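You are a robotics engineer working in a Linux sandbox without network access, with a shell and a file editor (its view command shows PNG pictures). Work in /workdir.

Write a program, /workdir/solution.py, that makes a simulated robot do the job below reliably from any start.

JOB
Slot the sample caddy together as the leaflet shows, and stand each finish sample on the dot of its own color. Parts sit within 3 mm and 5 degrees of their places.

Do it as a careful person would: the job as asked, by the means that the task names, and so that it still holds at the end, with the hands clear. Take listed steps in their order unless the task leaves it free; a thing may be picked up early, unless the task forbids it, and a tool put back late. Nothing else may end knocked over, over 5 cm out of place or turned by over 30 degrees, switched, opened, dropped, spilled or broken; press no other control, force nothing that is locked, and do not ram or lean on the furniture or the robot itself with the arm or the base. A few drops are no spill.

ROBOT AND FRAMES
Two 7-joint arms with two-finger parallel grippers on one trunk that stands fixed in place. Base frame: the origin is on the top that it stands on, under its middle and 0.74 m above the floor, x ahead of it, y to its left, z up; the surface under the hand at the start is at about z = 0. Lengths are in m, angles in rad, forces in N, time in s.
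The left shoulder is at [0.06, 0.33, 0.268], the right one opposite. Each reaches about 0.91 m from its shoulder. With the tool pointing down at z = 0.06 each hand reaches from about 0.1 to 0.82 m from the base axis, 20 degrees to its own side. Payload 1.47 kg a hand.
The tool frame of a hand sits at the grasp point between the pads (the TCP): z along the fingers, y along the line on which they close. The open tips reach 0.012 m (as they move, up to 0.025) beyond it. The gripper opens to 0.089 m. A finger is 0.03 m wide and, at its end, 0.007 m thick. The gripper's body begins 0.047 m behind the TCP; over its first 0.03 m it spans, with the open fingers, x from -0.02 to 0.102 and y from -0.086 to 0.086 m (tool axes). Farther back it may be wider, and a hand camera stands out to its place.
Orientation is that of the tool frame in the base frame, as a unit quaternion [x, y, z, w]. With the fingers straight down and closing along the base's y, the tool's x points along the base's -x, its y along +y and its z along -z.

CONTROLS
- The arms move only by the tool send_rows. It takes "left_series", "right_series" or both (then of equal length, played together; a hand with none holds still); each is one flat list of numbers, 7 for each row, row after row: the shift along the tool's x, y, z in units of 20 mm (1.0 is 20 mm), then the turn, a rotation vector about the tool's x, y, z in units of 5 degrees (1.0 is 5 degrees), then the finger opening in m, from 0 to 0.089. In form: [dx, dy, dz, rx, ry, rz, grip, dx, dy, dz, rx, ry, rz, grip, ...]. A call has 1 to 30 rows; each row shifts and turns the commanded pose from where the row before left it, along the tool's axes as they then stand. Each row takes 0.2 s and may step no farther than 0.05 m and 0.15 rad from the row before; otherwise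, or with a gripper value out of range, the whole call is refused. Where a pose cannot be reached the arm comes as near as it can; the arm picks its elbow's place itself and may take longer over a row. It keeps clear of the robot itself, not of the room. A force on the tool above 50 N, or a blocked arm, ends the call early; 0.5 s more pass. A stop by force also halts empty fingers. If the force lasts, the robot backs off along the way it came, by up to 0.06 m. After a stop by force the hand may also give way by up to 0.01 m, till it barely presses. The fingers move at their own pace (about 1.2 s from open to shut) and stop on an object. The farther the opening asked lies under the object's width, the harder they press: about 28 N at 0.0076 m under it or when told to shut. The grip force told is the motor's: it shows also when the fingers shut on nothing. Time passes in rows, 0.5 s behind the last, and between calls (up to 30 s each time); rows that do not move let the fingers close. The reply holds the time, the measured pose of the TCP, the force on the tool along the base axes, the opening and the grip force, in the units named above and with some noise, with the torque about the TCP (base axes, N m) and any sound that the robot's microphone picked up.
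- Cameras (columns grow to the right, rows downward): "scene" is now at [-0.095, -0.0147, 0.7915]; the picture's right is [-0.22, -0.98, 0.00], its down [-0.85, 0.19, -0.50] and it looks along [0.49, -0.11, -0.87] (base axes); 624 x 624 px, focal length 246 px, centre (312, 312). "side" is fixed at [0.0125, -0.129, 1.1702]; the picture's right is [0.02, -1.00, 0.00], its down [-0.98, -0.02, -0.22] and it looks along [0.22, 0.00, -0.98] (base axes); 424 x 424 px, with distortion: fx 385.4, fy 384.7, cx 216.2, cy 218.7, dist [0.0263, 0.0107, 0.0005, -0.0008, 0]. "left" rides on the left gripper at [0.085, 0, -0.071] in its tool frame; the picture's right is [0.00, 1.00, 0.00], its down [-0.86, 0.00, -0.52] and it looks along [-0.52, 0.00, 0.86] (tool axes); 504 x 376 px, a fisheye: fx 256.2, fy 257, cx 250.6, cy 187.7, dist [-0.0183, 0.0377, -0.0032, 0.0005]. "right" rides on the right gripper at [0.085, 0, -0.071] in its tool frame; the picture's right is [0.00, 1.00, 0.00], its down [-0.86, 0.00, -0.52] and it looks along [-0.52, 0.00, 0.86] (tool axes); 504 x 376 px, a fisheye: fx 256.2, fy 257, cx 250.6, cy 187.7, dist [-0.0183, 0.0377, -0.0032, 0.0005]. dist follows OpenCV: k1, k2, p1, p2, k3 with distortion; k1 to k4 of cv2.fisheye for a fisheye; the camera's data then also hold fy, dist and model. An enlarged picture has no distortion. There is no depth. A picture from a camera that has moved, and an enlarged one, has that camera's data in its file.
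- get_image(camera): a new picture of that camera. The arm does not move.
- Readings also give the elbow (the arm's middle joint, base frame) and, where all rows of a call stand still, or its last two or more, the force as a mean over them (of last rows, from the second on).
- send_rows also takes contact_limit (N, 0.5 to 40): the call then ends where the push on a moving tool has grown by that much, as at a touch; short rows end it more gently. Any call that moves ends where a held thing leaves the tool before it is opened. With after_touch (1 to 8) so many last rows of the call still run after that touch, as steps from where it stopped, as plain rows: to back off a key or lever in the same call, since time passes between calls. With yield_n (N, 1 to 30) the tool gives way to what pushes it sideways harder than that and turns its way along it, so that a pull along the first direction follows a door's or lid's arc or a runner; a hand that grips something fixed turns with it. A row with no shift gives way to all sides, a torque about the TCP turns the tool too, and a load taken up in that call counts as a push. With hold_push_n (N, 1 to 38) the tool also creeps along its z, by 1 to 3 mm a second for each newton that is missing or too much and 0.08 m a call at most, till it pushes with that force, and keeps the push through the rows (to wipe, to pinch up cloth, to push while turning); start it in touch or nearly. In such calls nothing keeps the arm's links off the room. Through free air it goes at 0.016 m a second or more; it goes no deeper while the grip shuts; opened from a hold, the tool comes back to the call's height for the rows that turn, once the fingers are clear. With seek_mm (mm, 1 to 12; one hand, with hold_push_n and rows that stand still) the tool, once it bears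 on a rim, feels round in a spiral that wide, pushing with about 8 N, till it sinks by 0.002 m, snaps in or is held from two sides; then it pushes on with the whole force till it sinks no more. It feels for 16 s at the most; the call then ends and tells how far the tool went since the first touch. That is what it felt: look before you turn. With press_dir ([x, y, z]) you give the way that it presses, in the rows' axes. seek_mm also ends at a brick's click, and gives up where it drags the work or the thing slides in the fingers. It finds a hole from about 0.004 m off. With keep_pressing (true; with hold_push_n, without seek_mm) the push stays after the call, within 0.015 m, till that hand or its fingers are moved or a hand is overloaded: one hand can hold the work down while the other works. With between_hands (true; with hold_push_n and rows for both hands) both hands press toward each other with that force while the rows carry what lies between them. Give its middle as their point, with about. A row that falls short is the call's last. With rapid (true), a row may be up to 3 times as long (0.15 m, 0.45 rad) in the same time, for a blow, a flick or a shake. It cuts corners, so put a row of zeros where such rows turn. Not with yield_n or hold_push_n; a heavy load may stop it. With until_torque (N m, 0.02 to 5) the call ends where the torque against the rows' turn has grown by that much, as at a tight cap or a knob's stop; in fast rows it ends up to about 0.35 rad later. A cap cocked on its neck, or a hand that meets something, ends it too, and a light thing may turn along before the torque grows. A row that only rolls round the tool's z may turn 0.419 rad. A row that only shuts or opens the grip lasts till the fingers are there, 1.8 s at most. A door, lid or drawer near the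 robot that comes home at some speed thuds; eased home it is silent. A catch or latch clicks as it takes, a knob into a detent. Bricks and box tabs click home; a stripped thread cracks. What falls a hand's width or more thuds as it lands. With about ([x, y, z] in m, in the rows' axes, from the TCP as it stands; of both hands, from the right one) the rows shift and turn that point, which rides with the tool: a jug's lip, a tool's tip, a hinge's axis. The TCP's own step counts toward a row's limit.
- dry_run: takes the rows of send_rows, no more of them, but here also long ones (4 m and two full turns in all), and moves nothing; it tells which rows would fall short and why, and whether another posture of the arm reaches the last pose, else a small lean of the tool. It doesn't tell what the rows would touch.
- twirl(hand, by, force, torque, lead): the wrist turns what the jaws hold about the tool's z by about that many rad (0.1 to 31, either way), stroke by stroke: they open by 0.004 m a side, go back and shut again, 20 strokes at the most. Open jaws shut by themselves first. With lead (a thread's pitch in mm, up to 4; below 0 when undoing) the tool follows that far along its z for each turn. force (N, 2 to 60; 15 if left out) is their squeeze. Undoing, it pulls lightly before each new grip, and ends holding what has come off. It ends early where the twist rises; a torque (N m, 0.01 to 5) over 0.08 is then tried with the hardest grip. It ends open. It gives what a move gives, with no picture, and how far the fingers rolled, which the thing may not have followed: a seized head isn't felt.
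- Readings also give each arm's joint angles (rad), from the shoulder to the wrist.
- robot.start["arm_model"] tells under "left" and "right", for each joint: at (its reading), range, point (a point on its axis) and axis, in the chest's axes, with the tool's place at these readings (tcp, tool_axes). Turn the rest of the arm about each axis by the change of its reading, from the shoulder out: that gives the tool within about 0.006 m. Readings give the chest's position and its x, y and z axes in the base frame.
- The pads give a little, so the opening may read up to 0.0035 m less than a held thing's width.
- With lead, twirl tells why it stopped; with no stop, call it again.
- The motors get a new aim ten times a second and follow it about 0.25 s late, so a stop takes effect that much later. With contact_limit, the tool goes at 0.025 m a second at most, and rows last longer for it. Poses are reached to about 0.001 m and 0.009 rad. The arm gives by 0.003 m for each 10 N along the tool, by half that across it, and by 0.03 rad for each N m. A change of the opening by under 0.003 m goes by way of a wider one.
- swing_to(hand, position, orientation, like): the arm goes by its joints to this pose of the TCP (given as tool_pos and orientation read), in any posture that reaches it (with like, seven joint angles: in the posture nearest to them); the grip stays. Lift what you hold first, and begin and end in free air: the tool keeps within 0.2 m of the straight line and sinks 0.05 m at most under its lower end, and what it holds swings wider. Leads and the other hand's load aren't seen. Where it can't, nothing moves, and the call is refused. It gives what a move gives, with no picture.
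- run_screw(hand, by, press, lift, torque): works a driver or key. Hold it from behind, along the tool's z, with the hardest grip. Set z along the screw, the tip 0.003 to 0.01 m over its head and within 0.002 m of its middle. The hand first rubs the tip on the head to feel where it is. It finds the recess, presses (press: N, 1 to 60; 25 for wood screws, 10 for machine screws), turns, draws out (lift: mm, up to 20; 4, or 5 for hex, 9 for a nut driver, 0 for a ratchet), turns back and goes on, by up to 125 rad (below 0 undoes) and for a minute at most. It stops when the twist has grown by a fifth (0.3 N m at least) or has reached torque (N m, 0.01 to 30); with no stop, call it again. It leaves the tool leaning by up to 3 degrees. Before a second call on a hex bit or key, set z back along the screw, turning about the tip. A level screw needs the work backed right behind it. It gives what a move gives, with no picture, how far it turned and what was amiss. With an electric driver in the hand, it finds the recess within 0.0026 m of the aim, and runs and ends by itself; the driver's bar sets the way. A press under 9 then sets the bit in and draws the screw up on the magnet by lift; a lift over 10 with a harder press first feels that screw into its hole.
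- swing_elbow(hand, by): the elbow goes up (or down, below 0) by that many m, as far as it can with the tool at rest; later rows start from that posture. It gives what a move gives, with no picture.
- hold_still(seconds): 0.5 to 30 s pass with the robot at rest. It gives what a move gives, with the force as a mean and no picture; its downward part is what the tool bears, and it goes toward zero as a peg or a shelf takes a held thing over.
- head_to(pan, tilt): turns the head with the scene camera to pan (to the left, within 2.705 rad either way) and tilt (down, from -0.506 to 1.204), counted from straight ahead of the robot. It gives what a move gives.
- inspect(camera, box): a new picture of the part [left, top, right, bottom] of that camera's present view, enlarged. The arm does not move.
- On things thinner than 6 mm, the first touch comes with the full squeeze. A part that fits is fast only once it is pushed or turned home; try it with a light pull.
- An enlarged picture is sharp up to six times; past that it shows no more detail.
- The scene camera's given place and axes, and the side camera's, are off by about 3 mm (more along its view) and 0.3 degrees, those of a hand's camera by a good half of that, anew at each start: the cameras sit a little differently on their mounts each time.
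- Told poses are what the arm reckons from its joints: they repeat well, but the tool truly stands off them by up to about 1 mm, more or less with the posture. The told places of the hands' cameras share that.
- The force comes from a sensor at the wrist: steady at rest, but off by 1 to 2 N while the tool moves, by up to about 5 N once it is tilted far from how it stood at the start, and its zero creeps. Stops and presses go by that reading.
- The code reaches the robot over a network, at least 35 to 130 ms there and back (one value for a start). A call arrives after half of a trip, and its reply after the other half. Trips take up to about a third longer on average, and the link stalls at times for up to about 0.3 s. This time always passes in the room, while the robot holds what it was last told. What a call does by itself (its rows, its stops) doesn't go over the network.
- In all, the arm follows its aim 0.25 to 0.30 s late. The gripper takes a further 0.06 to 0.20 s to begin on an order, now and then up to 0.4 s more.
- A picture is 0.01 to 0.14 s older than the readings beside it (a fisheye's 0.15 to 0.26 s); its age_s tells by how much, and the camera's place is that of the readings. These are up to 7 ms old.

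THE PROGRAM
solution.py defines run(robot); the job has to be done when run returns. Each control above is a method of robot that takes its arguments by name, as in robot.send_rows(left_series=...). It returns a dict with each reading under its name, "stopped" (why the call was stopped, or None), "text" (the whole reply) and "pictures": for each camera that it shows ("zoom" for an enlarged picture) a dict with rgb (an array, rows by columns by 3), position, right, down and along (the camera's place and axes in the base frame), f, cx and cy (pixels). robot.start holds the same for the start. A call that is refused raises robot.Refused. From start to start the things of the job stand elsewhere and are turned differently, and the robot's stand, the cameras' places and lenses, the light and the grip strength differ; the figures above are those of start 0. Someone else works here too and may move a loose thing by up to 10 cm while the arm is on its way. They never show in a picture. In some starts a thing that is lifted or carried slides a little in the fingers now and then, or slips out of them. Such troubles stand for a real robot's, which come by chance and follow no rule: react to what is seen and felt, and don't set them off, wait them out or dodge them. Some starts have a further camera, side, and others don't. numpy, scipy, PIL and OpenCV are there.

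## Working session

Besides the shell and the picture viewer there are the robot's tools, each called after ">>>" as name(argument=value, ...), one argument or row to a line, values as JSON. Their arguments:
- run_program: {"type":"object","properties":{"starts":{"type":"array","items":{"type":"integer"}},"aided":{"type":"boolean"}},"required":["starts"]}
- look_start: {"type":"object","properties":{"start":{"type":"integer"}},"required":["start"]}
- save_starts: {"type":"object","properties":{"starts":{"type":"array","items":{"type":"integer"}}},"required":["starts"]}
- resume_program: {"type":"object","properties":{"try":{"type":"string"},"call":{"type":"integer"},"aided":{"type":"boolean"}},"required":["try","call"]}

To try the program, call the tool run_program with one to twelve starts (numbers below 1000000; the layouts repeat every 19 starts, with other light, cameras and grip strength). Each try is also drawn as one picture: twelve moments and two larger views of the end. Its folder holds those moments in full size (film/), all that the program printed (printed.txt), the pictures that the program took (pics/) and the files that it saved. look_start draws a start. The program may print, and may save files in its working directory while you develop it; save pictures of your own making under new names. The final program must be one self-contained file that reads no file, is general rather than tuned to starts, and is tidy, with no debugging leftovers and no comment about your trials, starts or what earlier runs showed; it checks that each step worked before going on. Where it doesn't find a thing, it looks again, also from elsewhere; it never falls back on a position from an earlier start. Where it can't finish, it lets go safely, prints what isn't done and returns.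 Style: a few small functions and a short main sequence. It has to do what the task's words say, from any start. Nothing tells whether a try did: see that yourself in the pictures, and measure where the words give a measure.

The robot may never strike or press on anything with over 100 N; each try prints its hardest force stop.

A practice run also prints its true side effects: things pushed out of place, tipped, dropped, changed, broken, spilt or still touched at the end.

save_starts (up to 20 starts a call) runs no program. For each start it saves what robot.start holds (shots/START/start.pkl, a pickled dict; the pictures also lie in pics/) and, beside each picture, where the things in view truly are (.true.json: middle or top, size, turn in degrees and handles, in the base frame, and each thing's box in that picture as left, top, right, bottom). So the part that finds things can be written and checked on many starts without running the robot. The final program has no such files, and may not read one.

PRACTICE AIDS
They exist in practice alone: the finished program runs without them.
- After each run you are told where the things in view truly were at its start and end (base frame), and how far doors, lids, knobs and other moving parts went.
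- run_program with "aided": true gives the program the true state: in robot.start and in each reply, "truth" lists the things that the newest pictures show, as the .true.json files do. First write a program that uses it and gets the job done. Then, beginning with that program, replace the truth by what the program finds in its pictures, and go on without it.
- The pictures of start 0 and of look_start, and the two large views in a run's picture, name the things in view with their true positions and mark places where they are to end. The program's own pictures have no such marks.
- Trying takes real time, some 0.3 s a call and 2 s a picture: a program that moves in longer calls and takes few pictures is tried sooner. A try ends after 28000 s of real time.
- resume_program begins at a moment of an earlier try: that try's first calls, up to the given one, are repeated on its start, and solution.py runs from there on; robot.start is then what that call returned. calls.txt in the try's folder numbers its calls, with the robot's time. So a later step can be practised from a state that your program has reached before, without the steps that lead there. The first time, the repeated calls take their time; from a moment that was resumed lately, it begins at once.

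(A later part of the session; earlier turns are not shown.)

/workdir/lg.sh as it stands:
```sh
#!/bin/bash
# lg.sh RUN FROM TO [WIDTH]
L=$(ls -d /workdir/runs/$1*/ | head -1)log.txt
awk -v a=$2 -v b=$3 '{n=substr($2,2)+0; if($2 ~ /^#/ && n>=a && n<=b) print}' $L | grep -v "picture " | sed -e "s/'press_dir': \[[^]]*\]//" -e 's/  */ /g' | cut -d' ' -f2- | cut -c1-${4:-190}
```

>>> run_program(
  starts=[92,93,94,95,96,97,98,99,100,101,102,103],
)

```text
start 92: the program ran to its end; ended at 736 s after 481 calls; force stops 0; side effects: none; picture: runs/024_start92/film.png
truly, at the start (base frame, m): short divider middle [0.422, 0.348, 0.036], turned -6.0 degrees; short divider middle [0.426, 0.387, 0.036], turned -6.0 degrees; short divider middle [0.43, 0.427, 0.036], turned -6.0 degrees; short divider middle [0.434, 0.467, 0.036], turned -6.0 degrees; long side middle [0.383, -0.025, 0.031], turned -6.0 degrees; long side middle [0.378, -0.07, 0.031], turned -6.0 degrees; handle panel middle [0.373, -0.115, 0.069], turned -6.0 degrees; corner clip middle [0.121, -0.102, 0.011], turned -163.0 degrees; corner clip middle [0.197, -0.135, 0.011], turned 102.0 degrees; corner clip middle [0.044, -0.121, 0.011], turned 145.0 degrees; corner clip middle [0.237, -0.332, 0.011], turned 52.0 degrees; white finish sample middle [0.464, -0.206, 0.04], turned -68.0 degrees; yellow finish sample middle [0.348, 0.581, 0.04], turned -165.0 degrees; red finish sample middle [0.259, 0.138, 0.04], turned -66.0 degrees; grey finish sample middle [0.565, 0.555, 0.04], turned 152.0 degrees; brown finish sample middle [0.545, 0.363, 0.04], turned 145.0 degrees
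truly, at the end (base frame, m): short divider middle [0.413, 0.259, 0.04], turned -6.0 degrees; short divider middle [0.407, 0.196, 0.04], turned -6.0 degrees; short divider middle [0.4, 0.132, 0.04], turned -6.0 degrees; short divider middle [0.393, 0.068, 0.04], turned -6.0 degrees; long side middle [0.457, 0.158, 0.045], turned 84.0 degrees; long side middle [0.348, 0.17, 0.045], turned -96.0 degrees; handle panel middle [0.403, 0.164, 0.083], turned 84.0 degrees; corner clip middle [0.448, 0.062, 0.069], turned -96.0 degrees; corner clip middle [0.358, 0.265, 0.069], turned 174.0 degrees; corner clip middle [0.467, 0.253, 0.069], turned -96.0 degrees; corner clip middle [0.339, 0.074, 0.069], turned 84.0 degrees; white finish sample middle [0.381, 0.231, 0.06], turned -71.0 degrees; yellow finish sample middle [0.374, 0.167, 0.06], turned 116.0 degrees; red finish sample middle [0.368, 0.104, 0.06], turned -106.0 degrees; grey finish sample middle [0.437, 0.224, 0.06], turned 160.0 degrees; brown finish sample middle [0.429, 0.161, 0.06], turned -122.0 degrees
calls
[481]
cpu
69
45 #319 take FAILED the finish sample is not where it was

start 93: the program ran to its end; ended at 966 s after 544 calls; force stops 0; side effects: none; picture: runs/024_start93/film.png
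truly, at the start (base frame, m): short divider middle [0.372, 0.248, 0.036], turned -6.0 degrees; short divider middle [0.376, 0.287, 0.036], turned -6.0 degrees; short divider middle [0.38, 0.327, 0.036], turned -6.0 degrees; short divider middle [0.384, 0.367, 0.036], turned -6.0 degrees; long side middle [0.333, -0.125, 0.031], turned -6.0 degrees; long side middle [0.328, -0.17, 0.031], turned -6.0 degrees; handle panel middle [0.323, -0.215, 0.069], turned -6.0 degrees; corner clip middle [0.122, -0.16, 0.011], turned 141.0 degrees; corner clip middle [0.21, -0.059, 0.011], turned -168.0 degrees; corner clip middle [0.233, -0.322, 0.011], turned 174.0 degrees; corner clip middle [0.171, -0.242, 0.011], turned 126.0 degrees; white finish sample middle [0.3, -0.333, 0.04], turned -74.0 degrees; yellow finish sample middle [0.251, 0.386, 0.04], turned -127.0 degrees; red finish sample middle [0.481, -0.358, 0.04], turned -47.0 degrees; grey finish sample middle [0.499, 0.246, 0.04], turned -164.0 degrees; brown finish sample middle [0.498, 0.028, 0.04], turned 157.0 degrees
truly, at the end (base frame, m): short divider middle [0.343, -0.032, 0.04], turned -6.0 degrees; short divider middle [0.35, 0.031, 0.04], turned -6.0 degrees; short divider middle [0.356, 0.095, 0.04], turned -6.0 degrees; short divider middle [0.363, 0.159, 0.04], turned -6.0 degrees; long side middle [0.407, 0.057, 0.045], turned -96.0 degrees; long side middle [0.298, 0.069, 0.045], turned 84.0 degrees; handle panel middle [0.353, 0.063, 0.083], turned 84.0 degrees; corner clip middle [0.397, -0.038, 0.069], turned 174.0 degrees; corner clip middle [0.417, 0.153, 0.069], turned -96.0 degrees; corner clip middle [0.308, 0.164, 0.069], turned 174.0 degrees; corner clip middle [0.288, -0.027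, 0.069], turned 84.0 degrees; white finish sample middle [0.332, 0.13, 0.06], turned -111.0 degrees; yellow finish sample middle [0.325, 0.067, 0.06], turned 119.0 degrees; red finish sample middle [0.318, 0.002, 0.06], turned 7.0 degrees; grey finish sample middle [0.386, 0.123, 0.06], turned -170.0 degrees; brown finish sample middle [0.378, 0.061, 0.06], turned 109.0 degrees
calls
[544]
cpu
144
64 #232 put FAILED the handle panel has left the fingers
64 #232 put FAILED the handle panel has left the fingers
64 #232 put FAILED the handle panel has left the fingers
64 #232 put FAILED the handle panel has left the fingers
112 #467 put FAILED the finish sample has left the fingers
112 #467 put FAILED the finish sample has left the fingers
112 #467 put FAILED the finish sample has left the fingers
112 #467 put FAILED the finish sample has left the fingers
118 #471 take FAILED the finish sample is not where it was
120 #471 next_way RELAY FAILED-like

start 94: the program ran to its end; ended at 413 s after 201 calls; force stops 0; side effects: none; picture: runs/024_start94/film.png
truly, at the start (base frame, m): short divider middle [0.372, 0.298, 0.036], turned -6.0 degrees; short divider middle [0.376, 0.337, 0.036], turned -6.0 degrees; short divider middle [0.38, 0.377, 0.036], turned -6.0 degrees; short divider middle [0.384, 0.417, 0.036], turned -6.0 degrees; long side middle [0.333, -0.075, 0.031], turned -6.0 degrees; long side middle [0.328, -0.12, 0.031], turned -6.0 degrees; handle panel middle [0.323, -0.165, 0.069], turned -6.0 degrees; corner clip middle [0.127, -0.151, 0.011], turned 100.0 degrees; corner clip middle [0.115, -0.22, 0.011], turned -165.0 degrees; corner clip middle [0.13, 0.033, 0.011], turned 94.0 degrees; corner clip middle [0.12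, -0.1, 0.011], turned 26.0 degrees; white finish sample middle [0.446, -0.224, 0.04], turned 80.0 degrees; yellow finish sample middle [0.528, 0.407, 0.04], turned 97.0 degrees; red finish sample middle [0.186, 0.057, 0.04], turned 163.0 degrees; grey finish sample middle [0.249, 0.428, 0.04], turned 15.0 degrees; brown finish sample middle [0.497, 0.269, 0.04], turned -107.0 degrees
truly, at the end (base frame, m): short divider middle [0.372, 0.298, 0.036], turned -6.0 degrees; short divider middle [0.376, 0.337, 0.036], turned -6.0 degrees; short divider middle [0.38, 0.377, 0.036], turned -6.0 degrees; short divider middle [0.351, -0.03, 0.041], turned 20.0 degrees; long side middle [0.332, -0.077, 0.031], turned -6.0 degrees; long side middle [0.328, -0.12, 0.031], turned -6.0 degrees; handle panel middle [0.323, -0.165, 0.069], turned -6.0 degrees; corner clip middle [0.127, -0.151, 0.011], turned 100.0 degrees; corner clip middle [0.115, -0.22, 0.011], turned -165.0 degrees; corner clip middle [0.13, 0.033, 0.011], turned 94.0 degrees; corner clip middle [0.12, -0.1, 0.011], turned 26.0 degrees; white finish sample middle [0.446, -0.224, 0.04], turned 80.0 degrees; yellow finish sample middle [0.528, 0.407, 0.04], turned 97.0 degrees; red finish sample middle [0.186, 0.057, 0.04], turned 163.0 degrees; grey finish sample middle [0.249, 0.428, 0.04], turned 15.0 degrees; brown finish sample middle [0.497, 0.269, 0.04], turned -107.0 degrees
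Stopped: not all parts are found. Not placed: short divider, short divider, short divider, short divider, long side, long side, handle panel, corner clip, corner clip, corner clip, corner clip, finish sample, finish sample, finish sample, finish sample, finish sample, finish sample.
calls
[201]
cpu
124
23 #59 put FAILED the left hand is held up on its way
23 #59 put FAILED the short divider has left the fingers
23 #59 put FAILED the short divider has left the fingers
23 #59 put FAILED the short divider has left the fingers
25 #63 take FAILED the short divider is not where it was
124 #200 survey FAILED not all parts are found

start 95: the program ran to its end; ended at 744 s after 485 calls; force stops 0; side effects: none; picture: runs/024_start95/film.png
truly, at the start (base frame, m): short divider middle [0.372, 0.048, 0.036], turned -6.0 degrees; short divider middle [0.376, 0.087, 0.036], turned -6.0 degrees; short divider middle [0.38, 0.127, 0.036], turned -6.0 degrees; short divider middle [0.384, 0.167, 0.036], turned -6.0 degrees; long side middle [0.333, -0.325, 0.031], turned -6.0 degrees; long side middle [0.328, -0.37, 0.031], turned -6.0 degrees; handle panel middle [0.323, -0.415, 0.069], turned -6.0 degrees; corner clip middle [0.179, -0.102, 0.011], turned 117.0 degrees; corner clip middle [0.223, -0.62, 0.011], turned -20.0 degrees; corner clip middle [0.175, -0.18, 0.011], turned 96.0 degrees; corner clip middle [0.368, -0.478, 0.011], turned -131.0 degrees; white finish sample middle [0.504, -0.585, 0.04], turned -4.0 degrees; yellow finish sample middle [0.16, 0.026, 0.04], turned -25.0 degrees; red finish sample middle [0.499, -0.391, 0.04], turned 50.0 degrees; grey finish sample middle [0.315, 0.342, 0.04], turned 100.0 degrees; brown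 finish sample middle [0.507, -0.04, 0.04], turned -85.0 degrees
truly, at the end (base frame, m): short divider middle [0.344, -0.232, 0.04], turned -6.0 degrees; short divider middle [0.35, -0.168, 0.04], turned -6.0 degrees; short divider middle [0.357, -0.104, 0.04], turned -6.0 degrees; short divider middle [0.364, -0.041, 0.04], turned -6.0 degrees; long side middle [0.408, -0.142, 0.045], turned 84.0 degrees; long side middle [0.299, -0.13, 0.045], turned 84.0 degrees; handle panel middle [0.353, -0.136, 0.083], turned 84.0 degrees; corner clip middle [0.399, -0.238, 0.069], turned 84.0 degrees; corner clip middle [0.308, -0.035, 0.069], turned 84.0 degrees; corner clip middle [0.418, -0.047, 0.069], turned 84.0 degrees; corner clip middle [0.289, -0.226, 0.069], turned -96.0 degrees; white finish sample middle [0.333, -0.07, 0.06], turned 51.0 degrees; yellow finish sample middle [0.327, -0.134, 0.06], turned -17.0 degrees; red finish sample middle [0.319, -0.197, 0.06], turned 91.0 degrees; grey finish sample middle [0.387, -0.075, 0.06], turned -51.0 degrees; brown finish sample middle [0.38, -0.139, 0.06], turned -137.0 degrees
calls
[485]
cpu
68
45 #336 take FAILED the finish sample is not where it was

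start 96: the program ran to its end; ended at 901 s after 531 calls; force stops 0; side effects: none; picture: runs/024_start96/film.png
truly, at the start (base frame, m): short divider middle [0.372, -0.002, 0.036], turned -6.0 degrees; short divider middle [0.376, 0.037, 0.036], turned -6.0 degrees; short divider middle [0.38, 0.077, 0.036], turned -6.0 degrees; short divider middle [0.384, 0.117, 0.036], turned -6.0 degrees; long side middle [0.333, -0.375, 0.031], turned -6.0 degrees; long side middle [0.328, -0.42, 0.031], turned -6.0 degrees; handle panel middle [0.323, -0.465, 0.069], turned -6.0 degrees; corner clip middle [0.15, -0.205, 0.011], turned -72.0 degrees; corner clip middle [0.12, -0.506, 0.011], turned -1.0 degrees; corner clip middle [0.051, -0.222, 0.011], turned -9.0 degrees; corner clip middle [0.155, -0.431, 0.011], turned 42.0 degrees; white finish sample middle [0.463, -0.536, 0.04], turned 110.0 degrees; yellow finish sample middle [0.12, 0.003, 0.04], turned -12.0 degrees; red finish sample middle [0.501, -0.288, 0.04], turned -163.0 degrees; grey finish sample middle [0.247, -0.004, 0.04], turned 89.0 degrees; brown finish sample middle [0.494, -0.145, 0.04], turned 92.0 degrees
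truly, at the end (base frame, m): short divider middle [0.343, -0.282, 0.04], turned -6.0 degrees; short divider middle [0.35, -0.219, 0.04], turned -6.0 degrees; short divider middle [0.357, -0.155, 0.04], turned -6.0 degrees; short divider middle [0.364, -0.091, 0.04], turned -6.0 degrees; long side middle [0.408, -0.193, 0.045], turned -96.0 degrees; long side middle [0.299, -0.181, 0.045], turned 84.0 degrees; handle panel middle [0.353, -0.187, 0.083], turned 84.0 degrees; corner clip middle [0.398, -0.288, 0.069], turned -6.0 degrees; corner clip middle [0.309, -0.086, 0.069], turned 84.0 degrees; corner clip middle [0.288, -0.277, 0.069], turned -96.0 degrees; corner clip middle [0.418, -0.097, 0.069], turned 84.0 degrees; white finish sample middle [0.332, -0.121, 0.06], turned -135.0 degrees; yellow finish sample middle [0.326, -0.185, 0.06], turned -26.0 degrees; red finish sample middle [0.319, -0.249, 0.06], turned -120.0 degrees; grey finish sample middle [0.387, -0.127, 0.06], turned 142.0 degrees; brown finish sample middle [0.381, -0.19, 0.06], turned 35.0 degrees
calls
[531]
cpu
175
42 #181 put FAILED the long side has left the fingers
42 #181 put FAILED the long side has left the fingers
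42 #181 put FAILED the long side has left the fingers
42 #181 put FAILED the long side has left the fingers
81 #350 take FAILED the right hand is held up on its way
97 #350 take FAILED the right arm finds no free way
112 #350 take FAILED the right arm finds no free way
127 #350 take FAILED the right arm finds no free way

start 97: the program ran to its end; ended at 726 s after 465 calls; force stops 0; side effects: none; picture: runs/024_start97/film.png
truly, at the start (base frame, m): short divider middle [0.372, 0.398, 0.036], turned -6.0 degrees; short divider middle [0.376, 0.437, 0.036], turned -6.0 degrees; short divider middle [0.38, 0.477, 0.036], turned -6.0 degrees; short divider middle [0.384, 0.517, 0.036], turned -6.0 degrees; long side middle [0.333, 0.025, 0.031], turned -6.0 degrees; long side middle [0.328, -0.02, 0.031], turned -6.0 degrees; handle panel middle [0.323, -0.065, 0.069], turned -6.0 degrees; corner clip middle [0.205, 0.106, 0.011], turned -94.0 degrees; corner clip middle [0.302, -0.113, 0.011], turned 159.0 degrees; corner clip middle [0.088, 0.005, 0.011], turned -12.0 degrees; corner clip middle [0.176, 0.048, 0.011], turned -173.0 degrees; white finish sample middle [0.431, -0.247, 0.04], turned 158.0 degrees; yellow finish sample middle [0.553, 0.617, 0.04], turned 113.0 degrees; red finish sample middle [0.493, 0.154, 0.04], turned -17.0 degrees; grey finish sample middle [0.389, 0.653, 0.04], turned 125.0 degrees; brown finish sample middle [0.518, 0.478, 0.04], turned -168.0 degrees
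truly, at the end (base frame, m): short divider middle [0.343, 0.118, 0.04], turned -6.0 degrees; short divider middle [0.35, 0.182, 0.04], turned -6.0 degrees; short divider middle [0.357, 0.246, 0.04], turned 174.0 degrees; short divider middle [0.363, 0.309, 0.04], turned -6.0 degrees; long side middle [0.408, 0.208, 0.045], turned 84.0 degrees; long side middle [0.298, 0.219, 0.045], turned -96.0 degrees; handle panel middle [0.353, 0.214, 0.083], turned 84.0 degrees; corner clip middle [0.418, 0.304, 0.069], turned -6.0 degrees; corner clip middle [0.288, 0.124, 0.069], turned 174.0 degrees; corner clip middle [0.309, 0.315, 0.069], turned 84.0 degrees; corner clip middle [0.398, 0.113, 0.069], turned -96.0 degrees; white finish sample middle [0.333, 0.279, 0.06], turned -143.0 degrees; yellow finish sample middle [0.325, 0.216, 0.06], turned 52.0 degrees; red finish sample middle [0.32, 0.153, 0.06], turned 21.0 degrees; grey finish sample middle [0.386, 0.276, 0.06], turned 19.0 degrees; brown finish sample middle [0.38, 0.211, 0.06], turned -61.0 degrees
calls
[465]
cpu
68

start 98: the program ran to its end; ended at 761 s after 477 calls; force stops 0; side effects: none; picture: runs/024_start98/film.png
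truly, at the start (base frame, m): short divider middle [0.372, 0.298, 0.036], turned -6.0 degrees; short divider middle [0.376, 0.337, 0.036], turned -6.0 degrees; short divider middle [0.38, 0.377, 0.036], turned -6.0 degrees; short divider middle [0.384, 0.417, 0.036], turned -6.0 degrees; long side middle [0.333, -0.075, 0.031], turned -6.0 degrees; long side middle [0.328, -0.12, 0.031], turned -6.0 degrees; handle panel middle [0.323, -0.165, 0.069], turned -6.0 degrees; corner clip middle [0.195, 0.058, 0.011], turned 117.0 degrees; corner clip middle [0.16, -0.042, 0.011], turned -54.0 degrees; corner clip middle [0.132, -0.145, 0.011], turned -25.0 degrees; corner clip middle [0.13, -0.232, 0.011], turned 122.0 degrees; white finish sample middle [0.272, -0.272, 0.04], turned -57.0 degrees; yellow finish sample middle [0.339, 0.508, 0.04], turned 89.0 degrees; red finish sample middle [0.511, -0.199, 0.04], turned 30.0 degrees; grey finish sample middle [0.21, 0.13, 0.04], turned 101.0 degrees; brown finish sample middle [0.5, 0.131, 0.04], turned 95.0 degrees
truly, at the end (base frame, m): short divider middle [0.343, 0.018, 0.04], turned 174.0 degrees; short divider middle [0.35, 0.081, 0.04], turned -6.0 degrees; short divider middle [0.356, 0.145, 0.04], turned -6.0 degrees; short divider middle [0.363, 0.209, 0.04], turned -6.0 degrees; long side middle [0.407, 0.108, 0.045], turned 84.0 degrees; long side middle [0.298, 0.119, 0.045], turned -96.0 degrees; handle panel middle [0.353, 0.113, 0.083], turned 84.0 degrees; corner clip middle [0.398, 0.012, 0.069], turned 174.0 degrees; corner clip middle [0.417, 0.203, 0.069], turned -6.0 degrees; corner clip middle [0.288, 0.023, 0.069], turned -6.0 degrees; corner clip middle [0.308, 0.214, 0.069], turned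 84.0 degrees; white finish sample middle [0.331, 0.179, 0.06], turned -83.0 degrees; yellow finish sample middle [0.325, 0.116, 0.06], turned 25.0 degrees; red finish sample middle [0.32, 0.052, 0.06], turned 108.0 degrees; grey finish sample middle [0.387, 0.174, 0.06], turned 151.0 degrees; brown finish sample middle [0.38, 0.111, 0.06], turned 64.0 degrees
calls
[476]
cpu
73
20 #36 REFUSED (FAILED-like) swing_to {'hand': 'left', 'position': [0.372, 0.298, 0.225], 'like': [0.098, -0.5
20 #36 take FAILED swing_to was refused: it found no way there; nothing moved
42 #276 take FAILED the fingers did not close on the corner clip
43 #280 take FAILED the corner clip is not where it was

start 99: the program ran to its end; ended at 1114 s after 597 calls; force stops 0; side effects: none; picture: runs/024_start99/film.png
truly, at the start (base frame, m): short divider middle [0.372, 0.298, 0.036], turned -6.0 degrees; short divider middle [0.376, 0.337, 0.036], turned -6.0 degrees; short divider middle [0.38, 0.377, 0.036], turned -6.0 degrees; short divider middle [0.384, 0.417, 0.036], turned -6.0 degrees; long side middle [0.333, -0.075, 0.031], turned -6.0 degrees; long side middle [0.328, -0.12, 0.031], turned -6.0 degrees; handle panel middle [0.323, -0.165, 0.069], turned -6.0 degrees; corner clip middle [0.082, -0.078, 0.011], turned -39.0 degrees; corner clip middle [0.023, -0.196, 0.011], turned 89.0 degrees; corner clip middle [0.138, -0.205, 0.011], turned -159.0 degrees; corner clip middle [0.221, -0.021, 0.011], turned -65.0 degrees; white finish sample middle [0.254, -0.298, 0.04], turned 30.0 degrees; yellow finish sample middle [0.199, 0.592, 0.04], turned -60.0 degrees; red finish sample middle [0.499, -0.019, 0.04], turned -180.0 degrees; grey finish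 sample middle [0.634, 0.489, 0.04], turned 46.0 degrees; brown finish sample middle [0.53, -0.169, 0.04], turned 129.0 degrees
truly, at the end (base frame, m): short divider middle [0.363, 0.209, 0.04], turned -6.0 degrees; short divider middle [0.356, 0.145, 0.04], turned -6.0 degrees; short divider middle [0.349, 0.082, 0.04], turned -6.0 degrees; short divider middle [0.342, 0.018, 0.04], turned -6.0 degrees; long side middle [0.407, 0.107, 0.045], turned -96.0 degrees; long side middle [0.298, 0.12, 0.045], turned 84.0 degrees; handle panel middle [0.353, 0.114, 0.083], turned 84.0 degrees; corner clip middle [0.397, 0.012, 0.069], turned -6.0 degrees; corner clip middle [0.309, 0.215, 0.069], turned -6.0 degrees; corner clip middle [0.287, 0.024, 0.069], turned -97.0 degrees; corner clip middle [0.417, 0.203, 0.069], turned -6.0 degrees; white finish sample middle [0.331, 0.18, 0.06], turned 7.0 degrees; yellow finish sample middle [0.325, 0.117, 0.06], turned -63.0 degrees; red finish sample middle [0.316, 0.055, 0.06], turned 163.0 degrees; grey finish sample middle [0.387, 0.174, 0.06], turned -2.0 degrees; brown finish sample middle [0.381, 0.111, 0.06], turned -113.0 degrees
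calls
[597]
cpu
221
61 #271 take FAILED the right arm finds no free way
78 #284 put FAILED the left arm finds no free way
93 #284 put FAILED the left arm finds no free way
110 #284 put FAILED the left arm finds no free way
123 #364 put FAILED the finish sample has left the fingers
123 #364 put FAILED the finish sample has left the fingers
123 #364 put FAILED the finish sample has left the fingers
123 #364 put FAILED the finish sample has left the fingers
127 #368 take FAILED the finish sample is not where it was
133 #368 next_way RELAY FAILED-like
138 #391 lower FAILED the finish sample does not go in
138 #392 put FAILED the finish sample does not go in

start 100: the program ran to its end; ended at 752 s after 483 calls; force stops 0; side effects: none; picture: runs/024_start100/film.png
truly, at the start (base frame, m): short divider middle [0.372, 0.198, 0.036], turned -6.0 degrees; short divider middle [0.376, 0.237, 0.036], turned -6.0 degrees; short divider middle [0.38, 0.277, 0.036], turned -6.0 degrees; short divider middle [0.384, 0.317, 0.036], turned -6.0 degrees; long side middle [0.333, -0.175, 0.031], turned -6.0 degrees; long side middle [0.328, -0.22, 0.031], turned -6.0 degrees; handle panel middle [0.323, -0.265, 0.069], turned -6.0 degrees; corner clip middle [0.057, -0.191, 0.011], turned -169.0 degrees; corner clip middle [0.18, -0.281, 0.011], turned -82.0 degrees; corner clip middle [0.195, -0.454, 0.011], turned -152.0 degrees; corner clip middle [0.203, -0.386, 0.011], turned 46.0 degrees; white finish sample middle [0.477, -0.293, 0.04], turned 4.0 degrees; yellow finish sample middle [0.233, 0.276, 0.04], turned 75.0 degrees; red finish sample middle [0.488, -0.197, 0.04], turned 85.0 degrees; grey finish sample middle [0.302, 0.41, 0.04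], turned -3.0 degrees; brown finish sample middle [0.598, 0.261, 0.04], turned 43.0 degrees
truly, at the end (base frame, m): short divider middle [0.363, 0.109, 0.04], turned -6.0 degrees; short divider middle [0.356, 0.046, 0.04], turned -6.0 degrees; short divider middle [0.349, -0.018, 0.04], turned -6.0 degrees; short divider middle [0.342, -0.082, 0.04], turned -6.0 degrees; long side middle [0.407, 0.008, 0.045], turned 84.0 degrees; long side middle [0.298, 0.02, 0.045], turned 84.0 degrees; handle panel middle [0.352, 0.014, 0.083], turned 84.0 degrees; corner clip middle [0.417, 0.104, 0.069], turned -96.0 degrees; corner clip middle [0.308, 0.115, 0.069], turned -96.0 degrees; corner clip middle [0.288, -0.075, 0.069], turned 174.0 degrees; corner clip middle [0.397, -0.087, 0.069], turned -6.0 degrees; white finish sample middle [0.332, 0.081, 0.06], turned 60.0 degrees; yellow finish sample middle [0.325, 0.017, 0.06], turned 41.0 degrees; red finish sample middle [0.317, -0.047, 0.06], turned 110.0 degrees; grey finish sample middle [0.386, 0.075, 0.06], turned 17.0 degrees; brown finish sample middle [0.379, 0.011, 0.06], turned -56.0 degrees
calls
[483]
cpu
76
56 #357 take FAILED the finish sample is not where it was

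start 101: the program ran to its end; ended at 755 s after 476 calls; force stops 0; side effects: none; picture: runs/024_start101/film.png
truly, at the start (base frame, m): short divider middle [0.422, 0.348, 0.036], turned -6.0 degrees; short divider middle [0.426, 0.387, 0.036], turned -6.0 degrees; short divider middle [0.43, 0.427, 0.036], turned -6.0 degrees; short divider middle [0.434, 0.467, 0.036], turned -6.0 degrees; long side middle [0.383, -0.025, 0.031], turned -6.0 degrees; long side middle [0.378, -0.07, 0.031], turned -6.0 degrees; handle panel middle [0.373, -0.115, 0.069], turned -6.0 degrees; corner clip middle [0.137, -0.061, 0.011], turned 108.0 degrees; corner clip middle [0.121, 0.095, 0.011], turned 52.0 degrees; corner clip middle [0.199, 0.086, 0.011], turned 16.0 degrees; corner clip middle [0.134, -0.243, 0.011], turned -124.0 degrees; white finish sample middle [0.338, -0.225, 0.04], turned -99.0 degrees; yellow finish sample middle [0.556, 0.495, 0.04], turned 108.0 degrees; red finish sample middle [0.55, -0.023, 0.04], turned 24.0 degrees; grey finish sample middle [0.252, 0.422, 0.04], turned -31.0 degrees; brown finish sample middle [0.547, 0.12, 0.04], turned 147.0 degrees
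truly, at the end (base frame, m): short divider middle [0.413, 0.259, 0.04], turned -6.0 degrees; short divider middle [0.406, 0.195, 0.04], turned -6.0 degrees; short divider middle [0.4, 0.131, 0.04], turned -6.0 degrees; short divider middle [0.393, 0.068, 0.04], turned -6.0 degrees; long side middle [0.458, 0.158, 0.045], turned 84.0 degrees; long side middle [0.348, 0.168, 0.045], turned -96.0 degrees; handle panel middle [0.403, 0.163, 0.083], turned 84.0 degrees; corner clip middle [0.358, 0.264, 0.069], turned 174.0 degrees; corner clip middle [0.467, 0.253, 0.069], turned 84.0 degrees; corner clip middle [0.448, 0.061, 0.069], turned -6.0 degrees; corner clip middle [0.339, 0.073, 0.069], turned 174.0 degrees; white finish sample middle [0.381, 0.229, 0.06], turned 113.0 degrees; yellow finish sample middle [0.374, 0.166, 0.06], turned 48.0 degrees; red finish sample middle [0.368, 0.102, 0.06], turned 81.0 degrees; grey finish sample middle [0.437, 0.224, 0.06], turned 50.0 degrees; brown finish sample middle [0.43, 0.161, 0.06], turned 95.0 degrees
calls
[476]
cpu
66
53 #399 take FAILED the finish sample is not where it was

start 102: the program ran to its end; ended at 827 s after 507 calls; force stops 0; side effects: none; picture: runs/024_start102/film.png
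truly, at the start (base frame, m): short divider middle [0.372, 0.298, 0.036], turned -6.0 degrees; short divider middle [0.376, 0.337, 0.036], turned -6.0 degrees; short divider middle [0.38, 0.377, 0.036], turned -6.0 degrees; short divider middle [0.384, 0.417, 0.036], turned -6.0 degrees; long side middle [0.333, -0.075, 0.031], turned -6.0 degrees; long side middle [0.328, -0.12, 0.031], turned -6.0 degrees; handle panel middle [0.323, -0.165, 0.069], turned -6.0 degrees; corner clip middle [0.142, 0.035, 0.011], turned 22.0 degrees; corner clip middle [0.304, -0.315, 0.011], turned 70.0 degrees; corner clip middle [0.271, -0.241, 0.011], turned -91.0 degrees; corner clip middle [0.056, 0.074, 0.011], turned 101.0 degrees; white finish sample middle [0.073, -0.077, 0.04], turned 126.0 degrees; yellow finish sample middle [0.506, 0.486, 0.04], turned -4.0 degrees; red finish sample middle [0.406, -0.275, 0.04], turned -37.0 degrees; grey finish sample middle [0.059, 0.202, 0.04], turned 22.0 degrees; brown finish sample middle [0.547, 0.293, 0.04], turned -140.0 degrees
truly, at the end (base frame, m): short divider middle [0.363, 0.209, 0.04], turned -6.0 degrees; short divider middle [0.356, 0.145, 0.04], turned -6.0 degrees; short divider middle [0.35, 0.082, 0.04], turned -6.0 degrees; short divider middle [0.343, 0.018, 0.04], turned -6.0 degrees; long side middle [0.407, 0.108, 0.045], turned 84.0 degrees; long side middle [0.298, 0.119, 0.045], turned -96.0 degrees; handle panel middle [0.353, 0.113, 0.083], turned 84.0 degrees; corner clip middle [0.418, 0.203, 0.069], turned -6.0 degrees; corner clip middle [0.308, 0.215, 0.069], turned 84.0 degrees; corner clip middle [0.398, 0.012, 0.069], turned -96.0 degrees; corner clip middle [0.288, 0.024, 0.069],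 turned -4.0 degrees; white finish sample middle [0.333, 0.18, 0.06], turned 168.0 degrees; yellow finish sample middle [0.325, 0.117, 0.06], turned -47.0 degrees; red finish sample middle [0.32, 0.052, 0.06], turned 91.0 degrees; grey finish sample middle [0.387, 0.174, 0.06], turned 89.0 degrees; brown finish sample middle [0.379, 0.111, 0.06], turned -107.0 degrees
calls
[507]
cpu
108
60 #351 take FAILED the finish sample is not where it was

start 103: the program ran to its end; ended at 755 s after 476 calls; force stops 0; side effects: none; picture: runs/024_start103/film.png
truly, at the start (base frame, m): short divider middle [0.372, 0.398, 0.036], turned -6.0 degrees; short divider middle [0.376, 0.437, 0.036], turned -6.0 degrees; short divider middle [0.38, 0.477, 0.036], turned -6.0 degrees; short divider middle [0.384, 0.517, 0.036], turned -6.0 degrees; long side middle [0.333, 0.025, 0.031], turned -6.0 degrees; long side middle [0.328, -0.02, 0.031], turned -6.0 degrees; handle panel middle [0.323, -0.065, 0.069], turned -6.0 degrees; corner clip middle [0.055, -0.149, 0.011], turned -7.0 degrees; corner clip middle [0.274, -0.127, 0.011], turned 144.0 degrees; corner clip middle [0.182, -0.149, 0.011], turned 27.0 degrees; corner clip middle [0.096, 0.004, 0.011], turned -163.0 degrees; white finish sample middle [0.491, -0.135, 0.04], turned 37.0 degrees; yellow finish sample middle [0.353, 0.734, 0.04], turned 94.0 degrees; red finish sample middle [0.51, 0.02, 0.04], turned 177.0 degrees; grey finish sample middle [0.207, 0.351, 0.04], turned -24.0 degrees; brown finish sample middle [0.506, 0.259, 0.04], turned -95.0 degrees
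truly, at the end (base frame, m): short divider middle [0.343, 0.118, 0.04], turned -6.0 degrees; short divider middle [0.349, 0.181, 0.04], turned -6.0 degrees; short divider middle [0.356, 0.245, 0.04], turned -6.0 degrees; short divider middle [0.363, 0.309, 0.04], turned -6.0 degrees; long side middle [0.407, 0.208, 0.045], turned 84.0 degrees; long side middle [0.298, 0.219, 0.045], turned -96.0 degrees; handle panel middle [0.353, 0.213, 0.083], turned 84.0 degrees; corner clip middle [0.308, 0.314, 0.069], turned 84.0 degrees; corner clip middle [0.288, 0.123, 0.069], turned 174.0 degrees; corner clip middle [0.398, 0.112, 0.069], turned 84.0 degrees; corner clip middle [0.418, 0.303, 0.069], turned -96.0 degrees; white finish sample middle [0.331, 0.28, 0.06], turned 24.0 degrees; yellow finish sample middle [0.324, 0.216, 0.06], turned 150.0 degrees; red finish sample middle [0.318, 0.153, 0.06], turned -122.0 degrees; grey finish sample middle [0.386, 0.275, 0.06], turned 53.0 degrees; brown finish sample middle [0.379, 0.211, 0.06], turned 40.0 degrees
calls
[476]
cpu
71
```

```bash
cd /workdir; ls runs/024_start94 | grep -v -E "look_|state_"; cat view/plan.txt | cut -c1-250; ./lg.sh 024_start94 45 64 200
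```

```text
calls.txt
film
film.png
log.txt
pics
printed.txt
solution.py
0:  dL0(7) dL0(5) dL0(6) dL0(6) sL0(8) sR2(15) pR0(5) cR0(10) cR0(9) cL0(11) cR0(11) sL0(8) sL0(7) sR0(8) sR0(8) sR0(8) 9s swings 45
1:  dL0(7) dL0(6) dL0(6) dL0(6) sR0(9) sR1(11) pR0(5) cL1(15) cR1(16) cL14(27) cR2(19) sR0(6) sR0(8) sR0(6) sR1(19) sR0(8) 9s swings 47
2:  dL0(7) dL0(6) dL0(6) dL0(6) sL0(7) sL1(11) pL0(5) cL0(10) cL0(10) cL10(23) cL0(10) sL0(7) sL0(8) sR0(8) sL0(9) sL0(8) 7s swings 40
3:  dL0(7) dL0(6) dL0(6) dL0(6) sL0(7) sL1(11) pL0(5) cL0(9) cL0(9) cL0(9) cL2(16) sL0(7) sL0(7) sL0(6) sL0(8) sR0(9) 8s swings 37
4:  dL0(7) dL0(6) dL0(6) dL0(6) sL0(7) sL1(11) pL0(5) cL2(22) cR8(23) cL1(16) cL0(9) sL0(6) sR0(9) sL0(8) sL0(8) sL0(8) 25s swings 43
5:  dR0(7) dR0(6) dR0(5) dL0(7) sL0(7) sR1(12) pR0(5) cL1(20) cL2(16) cR1(16) cL1(15) sL0(7) sL0(8) sR0(8) sR0(9) sR0(7) 10s swings 43
6:  dL0(7) dL0(6) dL0(6) dL0(6) sL0(7) sL1(11) pL0(5) cL1(14) cR0(15) cR0(9) cL2(17) sL0(7) sL0(8) sL0(6) sL0(8) sL0(8) 9s swings 39
7:  dL0(7) dL0(6) dL0(6) dL0(6) sL0(7) sL1(11) pL0(5) cL2(16) cL0(9) cL0(10) cL10(63) sR2(11) sL0(9) sL0(7) sL0(7) sR0(9) 12s swings 42
8:  dL0(7) dL0(6) dL0(6) dL0(6) sL0(7) sL1(11) pL0(5) cL0(9) cL0(9) cL0(10) cL10(23) sL1(11) sL0(8) sL0(7) sL0(8) sL0(8) 8s swings 37
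9:  dL0(7) dL0(5) dL0(5) dL0(5) sL0(7) sL1(11) pL0(5) cL0(10) cL1(14) cL0(9) cL0(9) sL0(6) sL0(8) sL0(7) sL0(8) sL0(8) 9s swings 36
10:  dR0(7) dR0(5) dR0(5) dL0(7) sL0(7) sR1(12) pR0(5) cL0(11) cR1(17) cL0(10) cL1(14) sL0(7) sL0(7) sR0(8) sR0(8) sR0(7) 10s swings 45
11:  dL0(7) dL0(6) dL0(5) dL0(5) sL0(7) sL1(11) pL0(5) cL0(9) cL0(9) cL0(11) cL8(24) sL0(7) sL0(7) sL0(6) sR0(9) sL0(9) 9s swings 40
12:  dR0(7) dR0(5) dR0(5) dL0(7) sL0(7) sR1(12) pR0(5) cL2(22) cR0(12) cR0(10) cL0(11) sR2(11) sL0(9) sR0(8) sL0(9) sL0(7) 10s swings 47
13:  dL0(7) dL0(5) dL0(6) dL0(6) sL0(8) sR1(12) pR0(5) cL1(16) cL0(9) cL2(18) sR0(9) sR0(7) sL0(9) sR0(8) sR0(8) sR0(8) 14s swings 42
14:  dL0(7) dL0(6) dL0(6) dL0(6) sR0(9) sR1(11) pR0(5) cR0(10) cL0(10) cR1(18) sR0(7) sR0(8) sL0(9) sR0(8) sR0(9) sL0(9) 27s swings 44
15:  dR0(7) dR0(5) dR0(6) dL0(7) sL0(7) sR1(12) pR0(5) cL0(11) cL0(10) cL2(16) cR2(20) sR1(8) sL0(9) sR0(8) sL0(9) sR0(9) 32s swings 45
16:  dL0(7) dL0(5) dL0(5) dL0(5) sL0(7) sL1(11) pL0(5) cL0(10) cL0(9) cL0(10) cL0(10) sL0(6) sL0(7) sL0(6) sL0(8) sL0(8) 34s swings 35
17:  dR0(7) dL0(7) dL0(5) dL0(5) sL0(7) sL1(11) pL0(5) cL0(10) cL0(9) cL0(10) cL2(16) sL0(6) sL0(7) sR0(8) sL0(10) sR0(9) 24s swings 40
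18:  dL0(7) dL0(6) dL0(5) dL0(6) sL0(7) sL1(11) pL0(5) cL0(9) cL2(16) cL0(11) sL0(51)>other> cL2(17) sL0(8) sL0(7) sL0(7) sL0(7) sL0(7) 18s swings 38
#46 refine track short divider [384.47 417.06 16.21 -0.09 -0.03 173.95] share 0.96 shown 0.73 close 0.80 moved [-0.2 0.05 0.21 -0.02 0.06 -0.13]
#46 search corner clip [435.52 298.1 -0. -0. 0. 46.72] share 0.55 shown 0.30
#47 send_rows left 82.5 [384.1 417.1 224.8] F [-0.2, -0.1, -0.3] gap 0.0236 0.2 
#48 send_rows left 87.8 [384.5 417. 106.3] F [-0.1, 0.1, -0.2] gap 0.0236 0.1 {'contact_limit': 6} 
#50 refine track short divider [384.58 417.11 16.55 -0.22 -0.44 173.84] share 0.89 shown 0.71 close 0.75 moved [-0.1 -0.06 0.34 -0.27 0.07 -0.11]
#51 send_rows left 91.4 [384.1 416.7 61.7] F [0.0, -0.2, 0.2] gap 0.0236 0.2 {'contact_limit': 6} 
#52 send_rows left 92.8 [383.9 416.7 61.6] F [-0.1, 0.0, -0.2] gap 0.006 27.1 
#53 send_rows left 94.5 [384.2 416.5 225.5] F [0.1, -0.3, -0.7] gap 0.006 27.5 
#54 swing_to left 97.6 [343.9 18.9 225.1] F [0.1, 0.1, -0.5] gap 0.006 26.8 
#57 refine track caddy [352.51 114.02 20.2 0.04 0.05 -5.95] share 0.99 shown 0.93 close 0.97 moved [-0.48 0.5 0.2 0.04 0.05 -0.09]
#57 refine look_twice caddy [352.51 114.02 20.2 0.04 0.05 -5.95] share 0.94 shown 0.86 close 0.92 moved [ 0. -0. -0. -0. -0. 0.]
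#57 refine track short divider [343.79 18.5 180.47 0.31 -0.55 173.92] share 0.91 shown 0.55 close 0.77 moved [ 0.32 0.29 0.1 -0.17 -0.03 -0.09]
#57 refine measure_held short divider [343.97 18.61 180.38 0.19 -0.82 173.91] share 0.92 shown 0.61 close 0.77 moved [ 0.15 0.17 0.02 -0.34 0.03 -0.09]
#57 line_up tool off home [ 2.09 0.99 -159.82 0.55 -0.02 0.1 ] lag [ 0.51 -0.78 0. 0.24 0.22 0.09]
#58 send_rows left 102.1 [343.2 19.4 164. ] F [-0.2, 0.2, -0.2] gap 0.0 22.5 {'contact_limit': 6} stopped in row 3 (left hand): the held thing left the tool; the commanded pose is now the measured one
#59 send_rows left 104.1 [343.2 18.6 225.2] F [-0.4, 0.1, -0.1] gap 0.0 22.9 
#59 put FAILED the left hand is held up on its way
#59 put FAILED the short divider has left the fingers
#59 put FAILED the short divider has left the fingers
#59 put FAILED the short divider has left the fingers
#59 plan short divider at [384.52 417.01 36.55] tipped 0 axis [-0. -0. 1.] arm left grip [-0. 0. 45. 0. 0. 0.] q [-0.39 -0.46 0.11 2.49 0.05 1.11 2.73] cost 11 
#60 swing_to left 107.4 [384.3 417. 225.2] F [0.4, 0.2, -0.3] gap 0.0 23.1 
#61 send_rows left 108.9 [373.5 317. 224.6] F [0.2, 0.1, -0.2] gap 0.024 0.1 
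#63 refine track short divider [381.55 414.79 16.48 0.33 -0.17 -6.51] share 0.25 shown 0.73 close 0.14 moved [-2.76 -2.63 -0.06 0.04 -0.03 -0.35]
#63 locate short divider [391.82 408.14 16.48 0.3 -0.34 -5.85] share 0.19 shown 0.73 close 0.27 moved [ 8.16 -8.14 -0.05 0.02 -0.19 0.31]
#63 search corner clip [426.88 -53.44 -0. 0. 0. 23.93] share 0.87 shown 0.72
#63 search finish sample [372.44 -57.38 22.29 -62.66 -45.18 -92.1 ] share 0.69 shown 0.93
#63 take FAILED the short divider is not where it was
#64 swing_to left 114.1 [355.7 308.9 298.7] F [0.9, 0.2, 0.5] gap 0.024 0.1 
```

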